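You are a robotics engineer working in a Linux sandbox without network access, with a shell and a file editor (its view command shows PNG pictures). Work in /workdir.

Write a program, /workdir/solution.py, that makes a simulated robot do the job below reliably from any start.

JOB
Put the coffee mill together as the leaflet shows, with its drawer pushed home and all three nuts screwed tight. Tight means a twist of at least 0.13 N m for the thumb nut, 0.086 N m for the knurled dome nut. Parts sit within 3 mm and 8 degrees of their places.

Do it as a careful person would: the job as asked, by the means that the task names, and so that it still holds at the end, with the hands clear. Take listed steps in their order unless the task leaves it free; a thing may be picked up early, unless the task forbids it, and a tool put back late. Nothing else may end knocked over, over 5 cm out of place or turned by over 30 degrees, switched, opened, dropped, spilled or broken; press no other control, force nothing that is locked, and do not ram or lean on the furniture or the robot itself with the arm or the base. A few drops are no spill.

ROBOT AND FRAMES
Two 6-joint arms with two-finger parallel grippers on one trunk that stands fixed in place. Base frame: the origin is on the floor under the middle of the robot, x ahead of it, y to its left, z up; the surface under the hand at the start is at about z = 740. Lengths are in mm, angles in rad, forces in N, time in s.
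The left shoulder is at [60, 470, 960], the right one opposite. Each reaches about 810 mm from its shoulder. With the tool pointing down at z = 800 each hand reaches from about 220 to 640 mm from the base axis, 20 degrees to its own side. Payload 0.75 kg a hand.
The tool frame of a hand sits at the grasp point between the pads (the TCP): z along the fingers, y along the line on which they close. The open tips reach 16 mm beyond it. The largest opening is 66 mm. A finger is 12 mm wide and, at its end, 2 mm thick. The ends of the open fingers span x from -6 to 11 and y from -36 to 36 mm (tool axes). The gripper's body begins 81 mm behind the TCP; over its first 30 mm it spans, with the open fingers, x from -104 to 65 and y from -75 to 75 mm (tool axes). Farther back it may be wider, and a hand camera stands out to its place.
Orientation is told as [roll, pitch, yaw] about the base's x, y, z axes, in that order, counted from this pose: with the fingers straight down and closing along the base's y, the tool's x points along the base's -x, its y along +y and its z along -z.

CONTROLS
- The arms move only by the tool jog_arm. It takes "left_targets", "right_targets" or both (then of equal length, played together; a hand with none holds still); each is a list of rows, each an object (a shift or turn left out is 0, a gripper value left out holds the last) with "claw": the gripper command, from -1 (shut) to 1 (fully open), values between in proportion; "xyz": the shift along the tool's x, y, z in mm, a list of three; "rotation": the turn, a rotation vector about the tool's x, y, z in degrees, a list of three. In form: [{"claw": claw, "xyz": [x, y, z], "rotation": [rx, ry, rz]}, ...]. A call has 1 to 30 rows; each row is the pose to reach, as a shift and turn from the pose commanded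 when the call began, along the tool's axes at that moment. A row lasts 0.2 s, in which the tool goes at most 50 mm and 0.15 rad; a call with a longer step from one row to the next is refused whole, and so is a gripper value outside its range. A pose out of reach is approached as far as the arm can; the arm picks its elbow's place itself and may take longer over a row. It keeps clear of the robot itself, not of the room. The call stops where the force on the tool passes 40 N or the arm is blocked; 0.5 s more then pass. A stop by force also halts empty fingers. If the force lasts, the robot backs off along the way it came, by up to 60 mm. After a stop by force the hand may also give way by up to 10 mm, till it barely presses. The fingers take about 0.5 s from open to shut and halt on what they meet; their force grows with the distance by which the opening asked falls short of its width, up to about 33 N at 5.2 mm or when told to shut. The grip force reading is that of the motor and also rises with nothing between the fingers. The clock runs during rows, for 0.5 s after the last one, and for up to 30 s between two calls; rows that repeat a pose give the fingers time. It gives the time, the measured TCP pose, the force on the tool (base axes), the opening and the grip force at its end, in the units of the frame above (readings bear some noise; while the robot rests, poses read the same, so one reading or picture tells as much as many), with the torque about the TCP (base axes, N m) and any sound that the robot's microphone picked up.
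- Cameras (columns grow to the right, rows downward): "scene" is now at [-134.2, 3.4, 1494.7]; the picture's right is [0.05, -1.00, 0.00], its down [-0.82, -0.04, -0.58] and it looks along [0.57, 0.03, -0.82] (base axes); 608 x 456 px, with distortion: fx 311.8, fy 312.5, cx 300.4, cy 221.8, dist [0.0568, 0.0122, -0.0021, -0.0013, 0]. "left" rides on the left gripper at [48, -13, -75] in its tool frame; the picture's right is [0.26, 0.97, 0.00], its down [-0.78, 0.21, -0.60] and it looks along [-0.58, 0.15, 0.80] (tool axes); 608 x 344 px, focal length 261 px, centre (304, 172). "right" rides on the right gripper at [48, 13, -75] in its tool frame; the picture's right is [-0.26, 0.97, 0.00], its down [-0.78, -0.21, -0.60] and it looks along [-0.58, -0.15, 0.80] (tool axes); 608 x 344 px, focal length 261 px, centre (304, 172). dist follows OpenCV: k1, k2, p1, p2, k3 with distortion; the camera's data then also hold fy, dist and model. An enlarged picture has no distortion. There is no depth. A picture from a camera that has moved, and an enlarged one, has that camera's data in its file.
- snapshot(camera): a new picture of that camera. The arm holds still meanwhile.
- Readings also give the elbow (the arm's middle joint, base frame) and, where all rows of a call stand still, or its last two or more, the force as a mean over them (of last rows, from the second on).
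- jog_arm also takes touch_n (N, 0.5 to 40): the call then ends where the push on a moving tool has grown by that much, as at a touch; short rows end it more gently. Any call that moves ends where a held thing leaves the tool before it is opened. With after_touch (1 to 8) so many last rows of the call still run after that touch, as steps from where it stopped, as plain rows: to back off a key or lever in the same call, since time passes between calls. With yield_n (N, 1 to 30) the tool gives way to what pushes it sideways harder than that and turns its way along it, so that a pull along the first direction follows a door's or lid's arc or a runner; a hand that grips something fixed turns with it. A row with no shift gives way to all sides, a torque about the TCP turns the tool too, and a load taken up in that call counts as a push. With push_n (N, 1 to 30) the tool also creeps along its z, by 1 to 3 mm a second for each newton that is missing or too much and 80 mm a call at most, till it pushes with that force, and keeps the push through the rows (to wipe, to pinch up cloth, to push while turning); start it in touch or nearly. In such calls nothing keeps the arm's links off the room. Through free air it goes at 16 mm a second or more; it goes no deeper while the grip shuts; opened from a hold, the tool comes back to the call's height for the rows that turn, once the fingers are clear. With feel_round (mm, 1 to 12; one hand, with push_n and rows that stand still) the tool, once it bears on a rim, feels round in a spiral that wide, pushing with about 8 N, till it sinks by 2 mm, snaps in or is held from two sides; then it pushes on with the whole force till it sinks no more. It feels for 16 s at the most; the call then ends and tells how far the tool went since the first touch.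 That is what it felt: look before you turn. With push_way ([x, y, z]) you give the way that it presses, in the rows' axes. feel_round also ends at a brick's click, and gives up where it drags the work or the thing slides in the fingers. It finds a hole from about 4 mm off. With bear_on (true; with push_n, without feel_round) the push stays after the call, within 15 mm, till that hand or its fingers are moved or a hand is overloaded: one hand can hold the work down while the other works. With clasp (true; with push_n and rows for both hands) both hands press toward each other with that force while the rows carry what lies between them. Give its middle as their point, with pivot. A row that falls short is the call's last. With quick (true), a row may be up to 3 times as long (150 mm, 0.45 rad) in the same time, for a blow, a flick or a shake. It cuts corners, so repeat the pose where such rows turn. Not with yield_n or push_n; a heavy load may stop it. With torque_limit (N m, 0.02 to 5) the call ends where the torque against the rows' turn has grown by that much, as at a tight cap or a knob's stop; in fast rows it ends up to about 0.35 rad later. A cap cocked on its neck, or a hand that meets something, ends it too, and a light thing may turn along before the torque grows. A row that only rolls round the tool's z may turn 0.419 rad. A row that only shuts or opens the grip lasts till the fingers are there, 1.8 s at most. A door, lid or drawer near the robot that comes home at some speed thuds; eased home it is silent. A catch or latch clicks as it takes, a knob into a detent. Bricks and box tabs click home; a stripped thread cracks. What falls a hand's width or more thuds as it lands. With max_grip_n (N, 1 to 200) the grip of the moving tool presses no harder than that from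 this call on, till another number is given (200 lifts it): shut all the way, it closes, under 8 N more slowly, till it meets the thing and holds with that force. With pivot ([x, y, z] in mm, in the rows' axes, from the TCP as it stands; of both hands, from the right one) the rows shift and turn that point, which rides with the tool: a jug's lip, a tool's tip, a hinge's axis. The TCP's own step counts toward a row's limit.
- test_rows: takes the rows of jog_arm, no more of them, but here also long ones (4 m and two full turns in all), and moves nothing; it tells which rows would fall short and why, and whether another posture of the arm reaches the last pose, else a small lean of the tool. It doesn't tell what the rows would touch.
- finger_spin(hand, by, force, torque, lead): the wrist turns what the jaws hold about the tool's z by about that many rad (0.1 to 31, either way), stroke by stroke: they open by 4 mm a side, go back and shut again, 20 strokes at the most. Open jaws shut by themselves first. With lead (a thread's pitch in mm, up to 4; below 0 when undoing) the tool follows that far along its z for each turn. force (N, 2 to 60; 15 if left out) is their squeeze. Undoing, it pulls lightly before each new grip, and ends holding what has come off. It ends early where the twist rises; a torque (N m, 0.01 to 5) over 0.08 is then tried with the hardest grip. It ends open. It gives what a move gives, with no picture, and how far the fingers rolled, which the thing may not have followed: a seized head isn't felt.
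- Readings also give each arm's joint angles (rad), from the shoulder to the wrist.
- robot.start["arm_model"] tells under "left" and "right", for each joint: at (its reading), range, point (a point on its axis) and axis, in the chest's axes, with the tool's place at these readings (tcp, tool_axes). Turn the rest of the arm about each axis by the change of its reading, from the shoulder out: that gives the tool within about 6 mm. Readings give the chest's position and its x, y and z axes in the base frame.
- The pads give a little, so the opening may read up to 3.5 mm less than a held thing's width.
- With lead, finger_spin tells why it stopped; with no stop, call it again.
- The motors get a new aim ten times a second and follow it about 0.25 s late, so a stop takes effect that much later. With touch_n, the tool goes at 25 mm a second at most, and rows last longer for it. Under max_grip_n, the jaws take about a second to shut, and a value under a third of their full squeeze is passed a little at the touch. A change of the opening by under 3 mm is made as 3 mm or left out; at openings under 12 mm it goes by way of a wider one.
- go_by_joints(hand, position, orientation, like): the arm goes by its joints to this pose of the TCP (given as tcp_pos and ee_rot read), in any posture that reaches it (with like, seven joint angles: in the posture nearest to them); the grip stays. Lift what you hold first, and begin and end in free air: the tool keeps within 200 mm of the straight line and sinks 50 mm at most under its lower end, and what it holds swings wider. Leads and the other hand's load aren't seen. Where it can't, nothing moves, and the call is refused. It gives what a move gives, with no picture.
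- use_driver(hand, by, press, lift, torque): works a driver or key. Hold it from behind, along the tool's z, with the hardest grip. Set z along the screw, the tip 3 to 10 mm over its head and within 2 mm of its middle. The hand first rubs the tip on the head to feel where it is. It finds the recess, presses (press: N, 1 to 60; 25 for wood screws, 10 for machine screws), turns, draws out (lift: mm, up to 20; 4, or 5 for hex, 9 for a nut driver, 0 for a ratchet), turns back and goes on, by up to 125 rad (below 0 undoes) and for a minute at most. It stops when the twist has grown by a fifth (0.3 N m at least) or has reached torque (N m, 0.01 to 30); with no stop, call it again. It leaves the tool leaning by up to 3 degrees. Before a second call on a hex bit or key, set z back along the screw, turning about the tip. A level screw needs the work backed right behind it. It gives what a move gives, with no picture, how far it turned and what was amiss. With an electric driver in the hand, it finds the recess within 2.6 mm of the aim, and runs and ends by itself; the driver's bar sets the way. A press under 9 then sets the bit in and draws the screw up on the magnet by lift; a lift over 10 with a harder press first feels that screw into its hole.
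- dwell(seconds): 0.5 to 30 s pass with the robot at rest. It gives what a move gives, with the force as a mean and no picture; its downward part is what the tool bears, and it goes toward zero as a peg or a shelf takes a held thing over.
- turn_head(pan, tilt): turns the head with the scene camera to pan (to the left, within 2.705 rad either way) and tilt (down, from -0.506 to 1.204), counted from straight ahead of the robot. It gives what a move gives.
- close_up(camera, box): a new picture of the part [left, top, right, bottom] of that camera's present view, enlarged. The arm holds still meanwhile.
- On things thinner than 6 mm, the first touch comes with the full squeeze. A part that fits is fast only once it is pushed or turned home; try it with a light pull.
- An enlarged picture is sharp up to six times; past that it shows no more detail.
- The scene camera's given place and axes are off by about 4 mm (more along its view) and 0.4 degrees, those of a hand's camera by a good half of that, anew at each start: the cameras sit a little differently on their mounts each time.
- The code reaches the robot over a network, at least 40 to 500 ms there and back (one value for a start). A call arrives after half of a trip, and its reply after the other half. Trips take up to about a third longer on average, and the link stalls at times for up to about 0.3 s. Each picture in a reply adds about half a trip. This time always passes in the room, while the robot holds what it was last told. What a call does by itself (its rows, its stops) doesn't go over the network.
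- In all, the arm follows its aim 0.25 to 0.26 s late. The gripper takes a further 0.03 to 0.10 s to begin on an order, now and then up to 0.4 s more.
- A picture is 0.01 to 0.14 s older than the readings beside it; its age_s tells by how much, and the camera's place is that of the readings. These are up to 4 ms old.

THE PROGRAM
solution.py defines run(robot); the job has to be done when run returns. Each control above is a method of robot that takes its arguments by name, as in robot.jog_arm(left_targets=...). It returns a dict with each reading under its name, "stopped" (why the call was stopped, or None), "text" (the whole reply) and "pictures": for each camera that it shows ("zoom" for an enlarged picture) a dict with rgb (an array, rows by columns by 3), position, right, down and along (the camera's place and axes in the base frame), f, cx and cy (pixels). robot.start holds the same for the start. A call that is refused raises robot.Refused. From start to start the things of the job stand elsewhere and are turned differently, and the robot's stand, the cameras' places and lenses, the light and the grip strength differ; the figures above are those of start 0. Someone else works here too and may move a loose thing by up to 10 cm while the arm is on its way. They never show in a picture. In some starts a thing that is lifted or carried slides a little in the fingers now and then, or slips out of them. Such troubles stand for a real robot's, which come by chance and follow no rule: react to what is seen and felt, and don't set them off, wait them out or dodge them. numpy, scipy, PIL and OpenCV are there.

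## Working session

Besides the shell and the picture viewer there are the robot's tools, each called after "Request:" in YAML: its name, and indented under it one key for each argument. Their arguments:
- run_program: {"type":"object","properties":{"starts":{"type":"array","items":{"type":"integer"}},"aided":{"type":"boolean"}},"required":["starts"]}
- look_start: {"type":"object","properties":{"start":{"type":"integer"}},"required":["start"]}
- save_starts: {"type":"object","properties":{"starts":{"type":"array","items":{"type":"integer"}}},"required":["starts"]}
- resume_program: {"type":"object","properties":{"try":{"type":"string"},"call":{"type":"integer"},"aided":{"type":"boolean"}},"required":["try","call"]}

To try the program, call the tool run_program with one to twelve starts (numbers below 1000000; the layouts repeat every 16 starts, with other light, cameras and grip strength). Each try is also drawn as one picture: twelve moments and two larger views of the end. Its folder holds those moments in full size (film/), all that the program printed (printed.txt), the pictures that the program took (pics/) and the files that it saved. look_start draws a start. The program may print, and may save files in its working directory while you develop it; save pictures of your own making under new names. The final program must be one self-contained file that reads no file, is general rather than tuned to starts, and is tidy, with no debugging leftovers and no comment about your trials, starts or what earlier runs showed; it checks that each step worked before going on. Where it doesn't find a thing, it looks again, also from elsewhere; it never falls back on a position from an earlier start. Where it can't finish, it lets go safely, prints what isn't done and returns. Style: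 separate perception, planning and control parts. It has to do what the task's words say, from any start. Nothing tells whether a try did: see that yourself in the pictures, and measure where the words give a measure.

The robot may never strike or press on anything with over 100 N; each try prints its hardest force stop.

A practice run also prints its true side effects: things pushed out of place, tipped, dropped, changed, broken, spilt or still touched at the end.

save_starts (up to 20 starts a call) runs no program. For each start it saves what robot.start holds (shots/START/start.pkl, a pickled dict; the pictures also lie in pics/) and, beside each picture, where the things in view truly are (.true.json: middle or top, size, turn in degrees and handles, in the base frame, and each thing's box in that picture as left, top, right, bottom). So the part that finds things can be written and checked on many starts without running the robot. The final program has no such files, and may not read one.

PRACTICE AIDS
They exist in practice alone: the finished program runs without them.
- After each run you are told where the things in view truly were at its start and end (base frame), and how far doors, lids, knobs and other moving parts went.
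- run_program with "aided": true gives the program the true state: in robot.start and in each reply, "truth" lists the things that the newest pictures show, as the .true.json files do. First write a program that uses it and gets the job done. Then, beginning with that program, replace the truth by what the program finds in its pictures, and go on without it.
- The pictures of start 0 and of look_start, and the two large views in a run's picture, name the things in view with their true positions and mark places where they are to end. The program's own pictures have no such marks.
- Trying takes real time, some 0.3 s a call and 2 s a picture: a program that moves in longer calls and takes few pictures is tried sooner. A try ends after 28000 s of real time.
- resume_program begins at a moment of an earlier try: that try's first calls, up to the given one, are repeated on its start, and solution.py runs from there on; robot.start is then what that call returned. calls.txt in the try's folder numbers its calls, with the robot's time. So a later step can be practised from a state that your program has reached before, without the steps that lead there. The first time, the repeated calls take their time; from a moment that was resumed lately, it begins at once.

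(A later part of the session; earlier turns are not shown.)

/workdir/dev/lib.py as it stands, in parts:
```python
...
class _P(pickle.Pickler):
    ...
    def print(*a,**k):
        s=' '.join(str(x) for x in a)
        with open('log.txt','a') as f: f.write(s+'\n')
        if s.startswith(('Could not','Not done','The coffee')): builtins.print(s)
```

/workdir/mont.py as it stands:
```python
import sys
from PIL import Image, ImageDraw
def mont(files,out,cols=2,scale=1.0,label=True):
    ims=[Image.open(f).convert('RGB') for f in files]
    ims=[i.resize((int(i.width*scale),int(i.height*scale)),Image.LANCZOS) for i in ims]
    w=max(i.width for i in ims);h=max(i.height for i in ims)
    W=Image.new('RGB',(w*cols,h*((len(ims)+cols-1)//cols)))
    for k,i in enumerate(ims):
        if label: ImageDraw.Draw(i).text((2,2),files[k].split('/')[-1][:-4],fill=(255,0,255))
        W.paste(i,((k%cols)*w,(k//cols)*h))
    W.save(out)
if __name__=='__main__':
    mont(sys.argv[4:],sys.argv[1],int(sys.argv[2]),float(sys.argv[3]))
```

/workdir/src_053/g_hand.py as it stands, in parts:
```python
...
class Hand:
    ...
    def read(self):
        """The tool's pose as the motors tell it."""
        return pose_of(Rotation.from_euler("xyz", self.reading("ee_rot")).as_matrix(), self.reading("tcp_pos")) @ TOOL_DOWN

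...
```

View /workdir/pics/m.png

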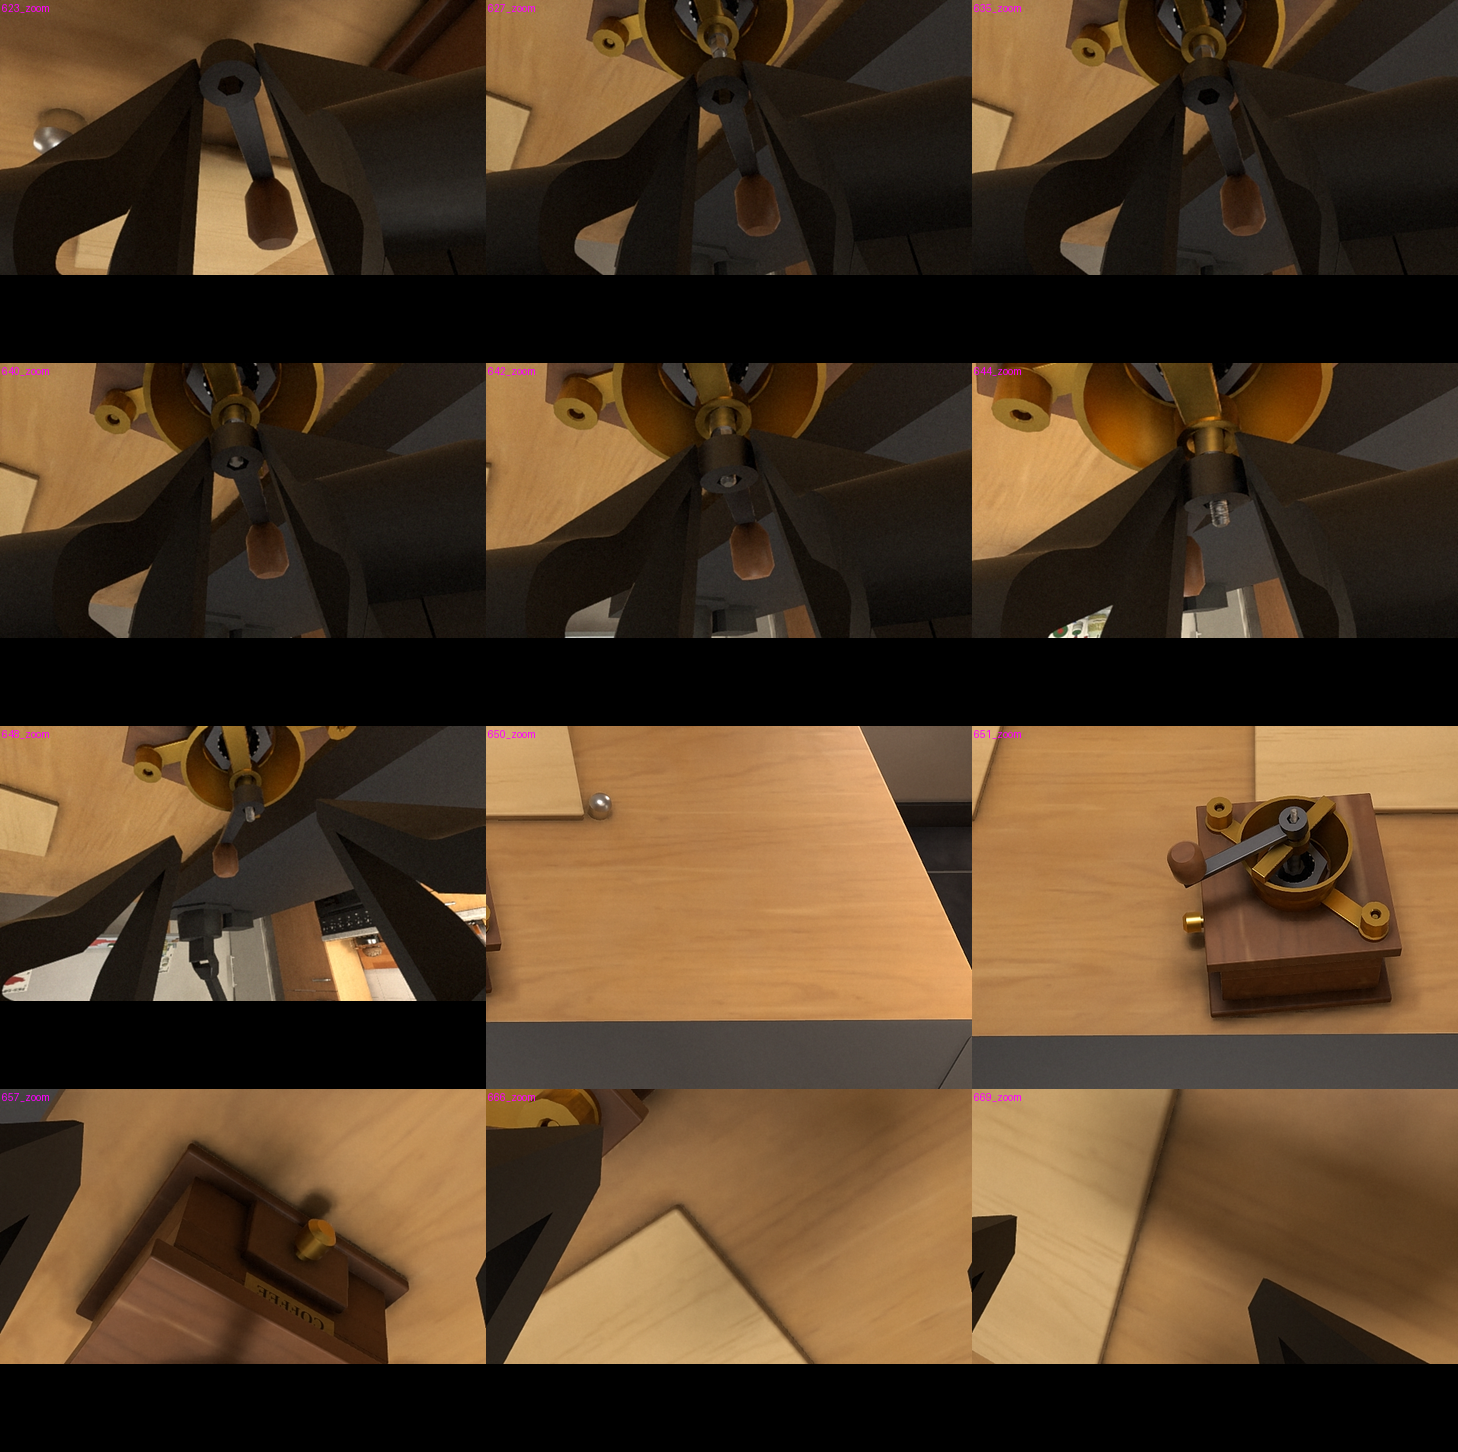

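```bash
cd /workdir && for s in 80 74; do echo == $s; sed -n 1,110p runs/053_start$s/calls.txt | awk '{printf "%s:%s:%s ", $1,$2,substr($4,1,1)}'; echo; ls runs/053_start$s/pics/*.png | sed 's/.*\///; s/_zoom.png//' | head -60 | tr '\n' ' '; echo; done
```

```text
== 80
1:0.1:c 2:0.5:c 3:3.5:j 4:6.5:j 5:7.8:t 6:8.0:s 7:8.2:c 8:8.4:c 9:8.7:c 10:8.9:c 11:9.2:c 12:9.4:c 13:22.2:j 14:22.3:c 15:25.4:j 16:29.5:j 17:29.7:c 18:33.8:j 19:45.4:j 20:45.6:c 21:47.0:j 22:47.1:c 23:48.6:j 24:49.9:j 25:51.2:j 26:52.5:j 27:53.9:j 28:55.4:j 29:58.5:j 30:61.6:j 31:63.0:j 32:64.5:j 33:64.7:c 34:69.8:j 35:74.3:j 36:74.4:c 37:75.9:j 38:76.0:c 39:77.5:j 40:78.6:j 41:80.1:j 42:81.3:j 43:82.6:j 44:84.3:j 45:85.5:j 46:86.8:j 47:88.1:j 48:89.4:j 49:91.0:j 50:91.9:j 51:97.5:j 52:97.7:c 53:97.9:c 54:98.1:c 55:98.3:c 56:98.6:c 57:98.8:c 58:107.7:j 59:107.9:c 60:113.3:j 61:113.4:c 62:114.9:j 63:115.0:c 64:116.5:j 65:117.8:j 66:119.1:j 67:120.4:j 68:121.7:j 69:122.9:j 70:124.2:j 71:125.5:j 72:126.8:j 73:128.4:j 74:130.1:j 75:130.3:c 76:136.1:j 77:141.4:j 78:141.6:c 79:143.1:j 80:144.3:j 81:144.5:c 82:146.1:j 83:147.3:j 84:148.6:j 85:149.9:j 86:151.2:j 87:152.3:j 88:152.5:c 89:154.8:j 90:154.9:c 91:156.3:j 92:157.8:j 93:158.7:j 94:160.6:j 95:160.7:c 96:161.1:c 97:162.3:j 98:163.6:j 99:166.3:j 100:168.4:j 101:169.9:j 102:170.0:c 103:173.2:j 104:173.4:c 105:174.8:j 106:175.0:c 107:176.4:j 108:177.7:j 109:179.3:j 110:181.0:j 
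000_left.png 000_right.png 000_scene.png 001 002 007_scene.png 008 009 010 011 012 013 016 020 024 026 040 044 047 065 066 067 068 069 070 073 075 078 092 096 100 108 110 116 117 124 126 128 134 137 141 150 154 157 159 164 167 170 179 185 190 194 197 207 211 213 216 224 230 234 
== 74
1:0.1:c 2:0.5:c 3:4.4:j 4:6.3:j 5:7.6:t 6:7.8:s 7:8.0:c 8:8.2:c 9:8.5:c 10:8.7:c 11:9.0:c 12:9.3:c 13:21.1:j 14:21.3:c 15:25.0:j 16:28.3:j 17:28.5:c 18:31.8:j 19:44.8:j 20:48.0:j 21:48.2:c 22:49.6:j 23:49.8:c 24:51.2:j 25:52.5:j 26:54.1:j 27:57.3:j 28:60.6:j 29:61.6:j 30:63.2:j 31:63.3:c 32:67.3:j 33:71.2:j 34:71.3:c 35:72.7:j 36:72.9:c 37:74.1:j 38:75.4:j 39:76.7:j 40:78.0:j 41:79.3:j 42:80.5:j 43:81.8:j 44:83.5:j 45:85.2:j 46:85.3:c 47:91.9:j 48:92.1:c 49:93.8:j 50:95.1:j 51:95.2:c 52:96.4:j 53:97.3:j 54:98.2:j 55:99.1:j 56:100.0:j 57:105.9:j 58:111.6:j 59:111.8:c 60:113.9:j 61:119.2:j 62:119.3:c 63:119.5:c 64:119.8:c 65:120.0:c 66:120.3:c 67:120.5:c 68:132.6:j 69:132.8:c 70:134.3:j 71:136.4:j 72:138.3:j 73:139.8:j 74:140.7:j 75:144.7:j 76:147.8:j 77:148.0:c 78:149.4:j 79:149.6:c 80:151.0:j 81:152.3:j 82:153.8:j 83:155.3:j 84:156.2:j 85:157.7:j 86:157.8:c 87:161.8:j 88:164.5:j 89:164.6:c 90:167.2:j 91:167.4:c 92:168.8:j 93:168.9:c 94:170.4:j 95:171.5:j 96:172.7:j 97:174.3:j 98:176.0:j 99:176.2:c 100:180.4:j 101:180.6:c 102:182.1:j 103:183.5:j 104:183.7:c 105:185.2:j 106:186.5:j 107:187.8:j 108:189.1:j 109:190.3:j 110:191.5:j 
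000_left.png 000_right.png 000_scene.png 001 002 007_scene.png 008 009 010 011 012 013 016 020 025 027 038 042 044 056 059 062 073 077 078 079 080 081 082 085 095 097 105 109 111 113 120 122 126 133 136 141 142 150 152 154 165 168 171 176 181 183 185 196 198 201 209 220 224 228 
```

```bash
cd /workdir && python3 mont.py pics/m.png 4 0.62 runs/053_start80/pics/{044,047,073,075,078,092}_zoom.png runs/053_start74/pics/{038,042,044,056,059,062,073,077,078,085}_zoom.png
```

```text
(no output)
```

View /workdir/pics/m.png

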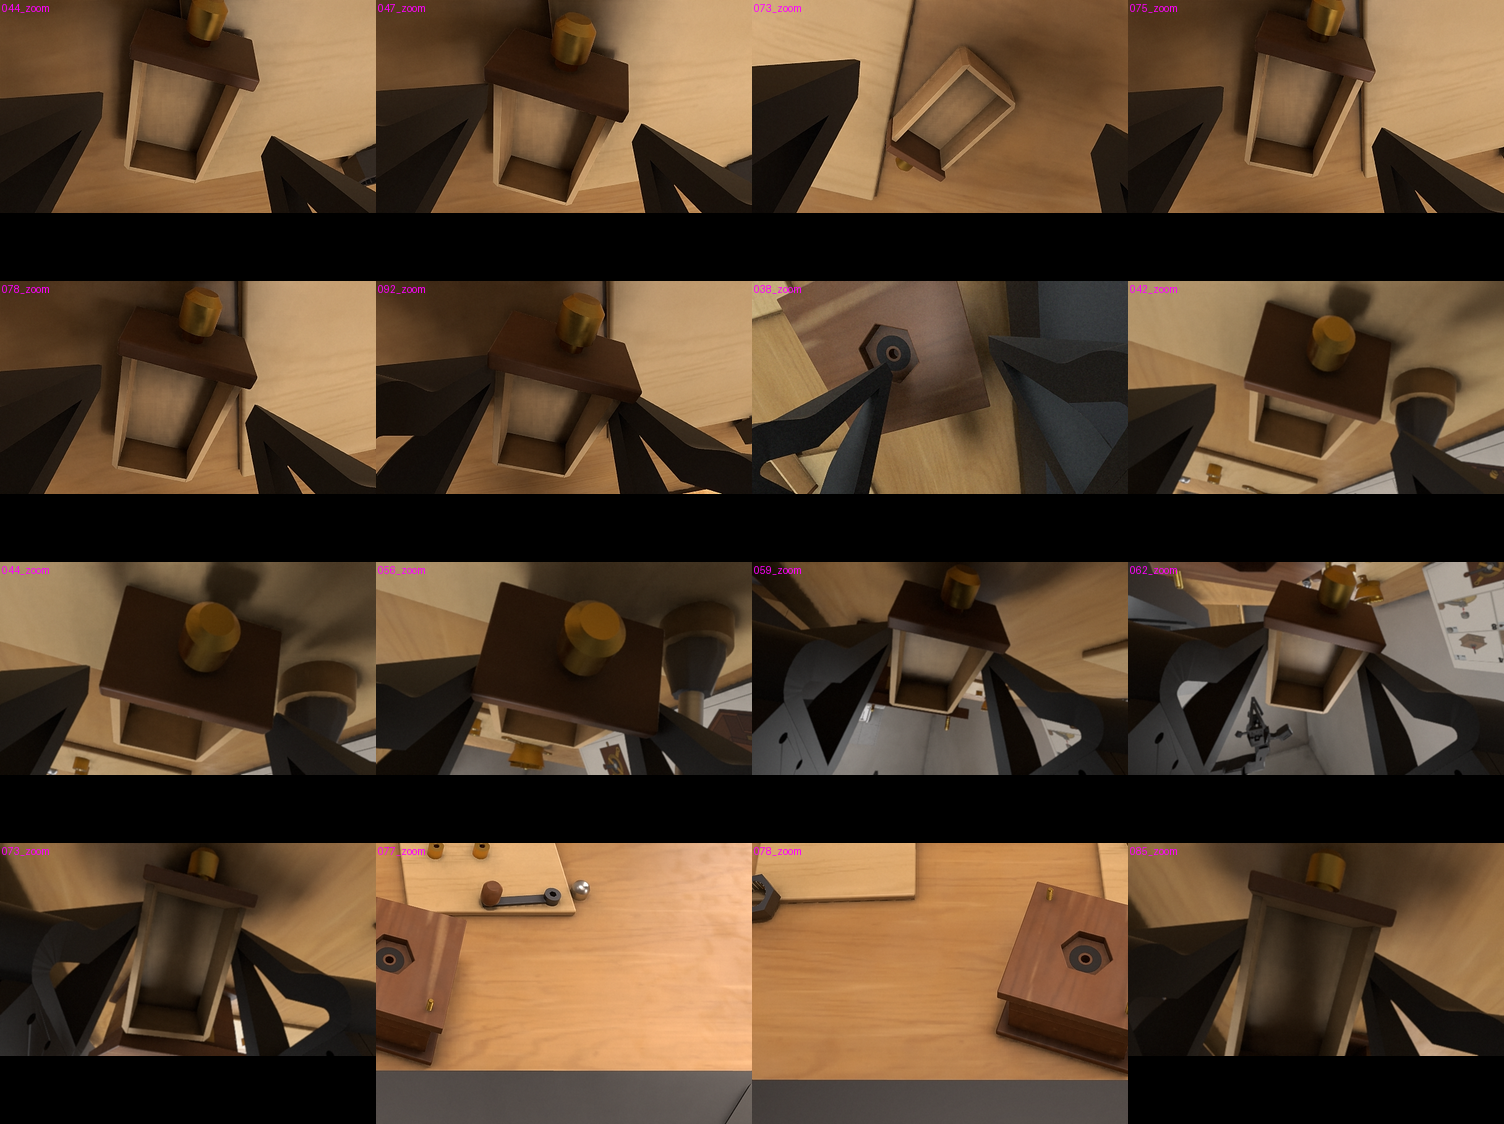

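```bash
cd /workdir && grep -H "SLID" runs/*/log.txt runs/*/printed.txt 2>/dev/null | cut -c1-170 | tail -40; echo; grep -h "CHECK" runs/03[5-9]*/log.txt runs/04*/log.txt runs/05*/log.txt 2>/dev/null | awk '{n=$2; if($3=="nut") n=$2" nut"; print n, $NF}' | sort | awk '{k=$1; v[k]=v[k]" "$NF} END{for(k in v) print k, v[k]}' | cut -c1-400; cat dev/noscrew.py; cat dev/x.py | head -30; cat dev/drops.py
```

```text
runs/036_start13/log.txt:  SLID [-1.64  0.05 -5.57 -0.06  4.21  0.36] 0.5223126466685936 0.687345768681867
runs/036_start13/log.txt:  SLID [ -2.63  -2.53  -6.65 -14.6    8.72   0.43] 0.1279183089528597 0.20567907651515865
runs/036_start13/log.txt:  SLID [  2.36  -1.94   2.38 -10.35 -12.82   0.71] 0.5323167205308509 0.6167241318566206
runs/038_start11/log.txt:  SLID [ -0.05  15.27 -32.63  17.3    2.24   5.69] 0.052732675832449415 0.18442977153677217
runs/038_start11/log.txt:  SLID [ -0.21  18.81 -33.66  20.01   2.77   5.6 ] 0.03229264588789992 0.17995590878876777
runs/038_start2/log.txt:  SLID [  0.93  -0.84 -22.69  -0.65  -0.4    0.55] 0.18567080542395317 0.5120103968630577
runs/042_start12/log.txt:  SLID [ -1.68   0.69 -21.12   0.43   1.55  -0.9 ] 0.1512589687493666 0.5456371173937639
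runs/042_start16/log.txt:  SLID [ -1.56   2.15 -15.33   1.82   1.89  -0.14] 0.20952588388161844 0.5283338773173087
runs/042_start34/log.txt:  SLID [-14.56  14.69  -3.72  17.87  17.58   0.54] 0.18214654822027548 0.38220032794461534
runs/042_start36/log.txt:  SLID [ 0.06 -0.03 -3.56 -0.33  0.22  0.01] 0.5800092750899112 0.6617384399912971
runs/043_start46/log.txt:  SLID [ -2.08   1.1  -16.8    0.63   1.57   2.64] 0.2147117209269078 0.6106957935428884
runs/046_start5/log.txt:  SLID [-0.4   0.33 -0.48  1.31  0.31  0.61] 0.5631612479966758 0.6406720840037738
runs/047_start10/log.txt:  SLID [ 0.69 -0.42 -2.46 -0.71  0.01  0.43] 0.6309686008599869 0.7447869076728841
runs/047_start2/log.txt:  SLID [ 1.09  1.71 -0.28 -1.92  1.64 -7.44] 0.2697983229655074 0.39249576413818704
runs/045_start43/printed.txt:  SLID [-0.01 -0.23 -0.04 -1.69 -0.22  7.09] 0.4621372575283733 0.5451837864634618

spindle  0.05] 0.14] 0.29] 0.41 0.42 0.43 0.45 0.46 0.46 0.47 0.48 0.48 0.48 0.48 0.48 0.5 0.5 0.51 0.51 0.51 0.51 0.51 0.51 0.51 0.52 0.52 0.52 0.52 0.52 0.53 0.53 0.53 0.53 0.53] 0.54 0.54 0.54 0.54 0.54 0.54 0.54 0.54 0.54 0.55 0.55 0.55 0.55 0.55 0.55 0.56 0.56 0.56 0.56 0.57 0.57 0.58 0.59 0.59 0.6 0.6 0.6 0.6 0.6 0.6 0.61 0.61 0.61 0.62 0.62 0.63 0.64 0.64 0.68
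hopper  -0.09] -0.12] 0.15] 0.16] 0.42 0.61 0.61 0.61 0.64 0.64 0.64 0.64 0.65 0.65 0.65 0.65 0.66 0.66 0.67 0.67 0.67 0.68 0.68 0.69 0.69 0.7 0.7 0.7 0.7 0.7 0.7 0.7 0.7 0.7 0.71 0.71 0.71 0.71 0.71 0.71 0.71 0.72 0.72 0.72 0.72 0.72 0.72 0.72 0.72 0.72 0.72 0.72 0.73 0.73 0.73 0.73 0.73 0.73 0.73 0.73 0.74 0.74 0.74 0.74 0.74 0.74 0.74 0.75 0.75 0.75 0.75 0.75 0.75 0.75 0.75 0.75 0.76 0.76 0.76 
ring  -0.03] -0.32] 0.21] 0.43] 0.52 0.55 0.57 0.57 0.57 0.57 0.58 0.58 0.58 0.59 0.59 0.59 0.59 0.59 0.59 0.6 0.6 0.61 0.61 0.61 0.62 0.62 0.62 0.63 0.63 0.63 0.63 0.63 0.63 0.64 0.64 0.64 0.65 0.65 0.65 0.65 0.65 0.66 0.66 0.66 0.66 0.66 0.66 0.66 0.67 0.67 0.67 0.67 0.67 0.67 0.67 0.68 0.68 0.68 0.68 0.69 0.69 0.69 0.69 0.7 0.7 0.7 0.7 0.71 0.72 0.73 0.74 0.75 0.76 0.76 0.76 0.76 0.77 0.78 0.79
thumb  -0.01] -0.05] -0.09] 0.06] 0.07] 0.09] 0.32 0.45 0.46 0.48 0.52 0.53 0.53 0.54 0.55 0.55 0.55 0.55 0.55 0.55 0.56 0.56 0.56 0.56 0.56 0.56 0.56 0.56 0.57 0.57 0.57 0.57 0.57 0.57 0.57 0.57 0.57 0.57 0.58 0.58 0.58 0.58 0.58 0.59 0.59 0.59 0.59 0.59 0.59 0.59 0.59 0.59 0.59 0.6 0.6 0.6 0.6 0.6 0.6 0.6 0.6 0.6 0.6 0.6 0.61 0.61 0.61 0.61 0.61 0.61 0.61 0.61 0.61 0.62 0.62 0.62 0.62 0.62 0.62 
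drawer  -0.03] -0.19] -0.23] 0.37 0.4 0.4 0.4 0.41 0.41 0.42 0.42 0.42 0.42 0.42 0.42 0.43 0.43 0.43 0.43 0.43 0.43 0.43 0.44 0.44 0.44 0.44 0.44 0.44 0.44 0.45 0.45 0.45 0.45 0.45 0.45 0.46 0.46 0.46 0.46 0.46 0.46 0.46 0.46 0.47 0.47 0.47 0.47 0.47 0.47 0.47 0.47 0.47 0.47 0.47 0.47 0.47 0.47 0.47 0.47 0.48 0.48 0.48 0.48 0.48 0.48 0.48 0.48 0.48 0.49 0.49 0.49 0.49 0.49 0.49 0.49 0.49 0.49 0.49
crank  -0.29] 0.02] 0.41 0.41] 0.42 0.44 0.45 0.47 0.49 0.49 0.49 0.5 0.5 0.5 0.51 0.51 0.51 0.52 0.52 0.52 0.52 0.52 0.52 0.53 0.53 0.54 0.54 0.55 0.55 0.55 0.55 0.56 0.56 0.56 0.56 0.57 0.57 0.57 0.57 0.57 0.58 0.58 0.58 0.59 0.59 0.59 0.59 0.6 0.6 0.6 0.6 0.6 0.61 0.61 0.61 0.61 0.62 0.62 0.63 0.63 0.63 0.64 0.65 0.65 0.66 0.68 0.73]
dome  0.07] 0.08] 0.38 0.41 0.44 0.45 0.48 0.49 0.51 0.51 0.51 0.52 0.52 0.52 0.53 0.54 0.55 0.55 0.55 0.57 0.57 0.58 0.58 0.59 0.59 0.59 0.59 0.6 0.6 0.61 0.61 0.62 0.62 0.62 0.63 0.63 0.64 0.64 0.65 0.66 0.66 0.66 0.67 0.67 0.68 0.69 0.69 0.69 0.69 0.7 0.7 0.71 0.72 0.72 0.73 0.74 0.74 0.74 0.76 0.78 0.79 0.79
exec(open('/workdir/dev/lib.py').read()); exec(open('/workdir/dev/x.py').read()); quiet()
def run(robot):
    job=Job(robot)
    undone=work(job,[t for t in TASKS if not t[0].startswith(('tighten','turn the'))])
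    print("Not done: "+", ".join(undone) if undone else "The coffee mill is laid together")
def rows(hand,R,**k):
    return hand.link.call('jog_arm',**{hand.name+'_targets':R},**k)
def roll(hand,deg,**k):
    n=int(np.ceil(abs(deg)/k.pop('rate',23)))
    return rows(hand,[{'rotation':[0,0,deg*(i+1)/n]} for i in range(n)],**k)
def tr(job,*names):
    T=job.link.call('snapshot',camera='scene').get('truth',[])
    return [(t['name'][-5:],*t['centre'],t['yaw']) for t in T if (any(n in t['name'] for n in names) and t['centre'][2]>800) or 'box' in t['name']]
def tq(hand,n=4):
    v=[hand.reading('ft_torque')[2]]
    for i in range(n): hand.link.call('dwell',seconds=0.5); v.append(hand.reading('ft_torque')[2])
    return np.array(v)
def trace(job):
    _play=Hand.play
    def play(self,*a,**k):
        r=_play(self,*a,**k)
        print('   z %.1f'%(self.pose[2,3]), 'slack',np.round(self.slack*1000),'q',np.round(self.joints*1000), self.reading('wrist_force'), 'tw %.2f'%self.twist)
        return r
    Hand.play=play
exec(open('/workdir/dev/lib.py').read()); exec(open('/workdir/dev/x.py').read()); quiet()
CHANCE={'drawer':0.25,'ring':0.4,'spindle':0.8,'hopper':0.35,'thumb nut':0.5,'crank':0.4,'dome nut':0.7}
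_pick=pick; SEEN=set(); RNG=[None]
def pick(job,hand,thing,grip):
    start=thing.pose; _pick(job,hand,thing,grip)
    rng=RNG[0]; name=thing.kind.name; key=(name,len(job.bench.fitted))
    if key in SEEN: return
    SEEN.add(key)
    if rng.random()>CHANCE[name]: return
    box=job.bench.box.pose[:3,3]; here=hand.carried; way=(box-here[:3,3])*[1,1,0]
    left=rng.uniform(95+thing.kind.mesh.radius*0.6,max(length(way),200))
    mode=rng.choice(['plain','behind','tilt']) if 'nut' in name else 'plain'
    goal=shift(way-unit(way)*left)@here
    if mode=='behind': goal=shift(np.r_[box[0]+rng.uniform(92,120),box[1]+rng.uniform(-50,40),here[2,3]]-here[:3,3])@here
    goal=raised(goal,rng.uniform(0,70) if mode=='plain' else 110 if mode=='behind' else 25)
    tool=hand.tool_for(goal)
    if mode=='tilt': tool=tool@turn(Y,rng.uniform(35,50)*np.sign(-tool[2,0]+0.5),hand.load.pose[:3,3])
    print('DROP',name,mode,np.round(goal[:3,3]),'strain',strain(hand.arm,tool))
    if strain(hand.arm,tool)<np.inf: hand.travel_to(tool,job.bench.room())
    hand.grip(hand.opening+8); hand.grip(0.0)
    hand.line(raised(hand.pose,5))
def run(robot):
    RNG[0]=np.random.default_rng(int(abs(robot.start['left_tcp_pos'][0]*1000+robot.start['right_tcp_pos'][1]*77+robot.start['pictures']['scene']['rgb'].sum())))
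    job=Job(robot)
    undone=work(job,[t for t in TASKS if not t[0].startswith(('tighten','turn the','see that'))])
    print("Not done: "+", ".join(undone) if undone else "The coffee mill is laid together")
```

```bash
cd /workdir && python3 - <<'E'
import glob,re,collections
import numpy as np
S=collections.defaultdict(list)
for f in glob.glob('runs/037*/log.txt')+glob.glob('runs/04[2-7]*/log.txt')+glob.glob('runs/05*/log.txt'):
    L=open(f).read().split('\n')
    for a,b in zip(L,L[1:]):
        m=re.match(r'\s+\[\d+\] (.*) (\d\.\d+) n(\d+)',a); n=re.match(r'\s+\[\d+\] (.*) (\d\.\d+) n(\d+)',b)
        if m and m[1]!='box' and ((n and n[1]=='box') or b.startswith('  held')): S[m[1]].append((float(m[2]),int(m[3]),f.split('/')[1]))
for k,v in S.items():
    v.sort(); a=np.array([x[:2] for x in v]); print(k,len(v),np.percentile(a[:,0],[0,1,5,25,50]).round(2),np.percentile(a[:,1],[0,5,50]),v[:8])
E
```

```text
other 78 [0.7  0.72 0.72 0.74 0.76] [465. 482. 488.] [(0.7, 489, '037_start30'), (0.72, 483, '043_start41'), (0.72, 488, '037_start22'), (0.72, 490, '037_start31'), (0.72, 491, '043_start46'), (0.72, 492, '047_start10'), (0.73, 482, '046_start5'), (0.73, 485, '037_start19')]
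drawer 189 [0.44 0.45 0.48 0.52 0.55] [204.  322.2 412. ] [(0.44, 340, '043_start54'), (0.44, 374, '037_start26'), (0.45, 311, '042_start34'), (0.45, 326, '037_start26'), (0.45, 342, '043_start41'), (0.46, 328, '037_start16'), (0.47, 387, '037_start29'), (0.47, 406, '043_start54')]
ring 155 [0.58 0.6  0.63 0.69 0.74] [164. 175. 271.] [(0.58, 220, '037_start26'), (0.6, 177, '043_start54'), (0.6, 191, '043_start41'), (0.61, 311, '037_start16'), (0.62, 278, '037_start26'), (0.63, 180, '042_start34'), (0.63, 184, '042_start16'), (0.63, 198, '037_start20')]
spindle 183 [0.4  0.41 0.46 0.52 0.56] [ 91.  133.1 171. ] [(0.4, 169, '037_start31'), (0.4, 171, '037_start31'), (0.41, 134, '042_start12'), (0.44, 185, '042_start16'), (0.45, 91, '043_start53'), (0.45, 108, '043_start53'), (0.45, 178, '037_start31'), (0.46, 161, '037_start31')]
hopper 298 [0.35 0.54 0.57 0.61 0.64] [365.   436.85 529.5 ] [(0.35, 672, '042_start34'), (0.36, 525, '042_start34'), (0.54, 581, '050_start71'), (0.54, 610, '043_start46'), (0.55, 486, '051_start71'), (0.55, 506, '037_start16'), (0.56, 495, '037_start18'), (0.56, 500, '042_start16')]
thumb nut 449 [0.43 0.48 0.54 0.6  0.64] [ 55.  69. 135.] [(0.43, 113, '042_start16'), (0.45, 122, '042_start32'), (0.46, 115, '037_start16'), (0.46, 123, '042_start16'), (0.48, 70, '043_start42'), (0.48, 122, '037_start16'), (0.5, 118, '051_start64'), (0.51, 71, '043_start46')]
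crank 207 [0.43 0.44 0.48 0.53 0.57] [ 94. 177. 221.] [(0.43, 143, '043_start46'), (0.43, 202, '042_start37'), (0.44, 175, '037_start18'), (0.44, 201, '043_start42'), (0.46, 219, '037_start23'), (0.46, 222, '042_start35'), (0.47, 191, '043_start42'), (0.47, 205, '043_start54')]
dome nut 123 [0.35 0.36 0.4  0.57 0.62] [ 64.  70. 130.] [(0.35, 188, '037_start20'), (0.36, 185, '037_start30'), (0.37, 189, '042_start38'), (0.38, 162, '043_start40'), (0.39, 181, '037_start16'), (0.4, 185, '042_start36'), (0.4, 190, '043_start45'), (0.41, 175, '042_start35')]
```

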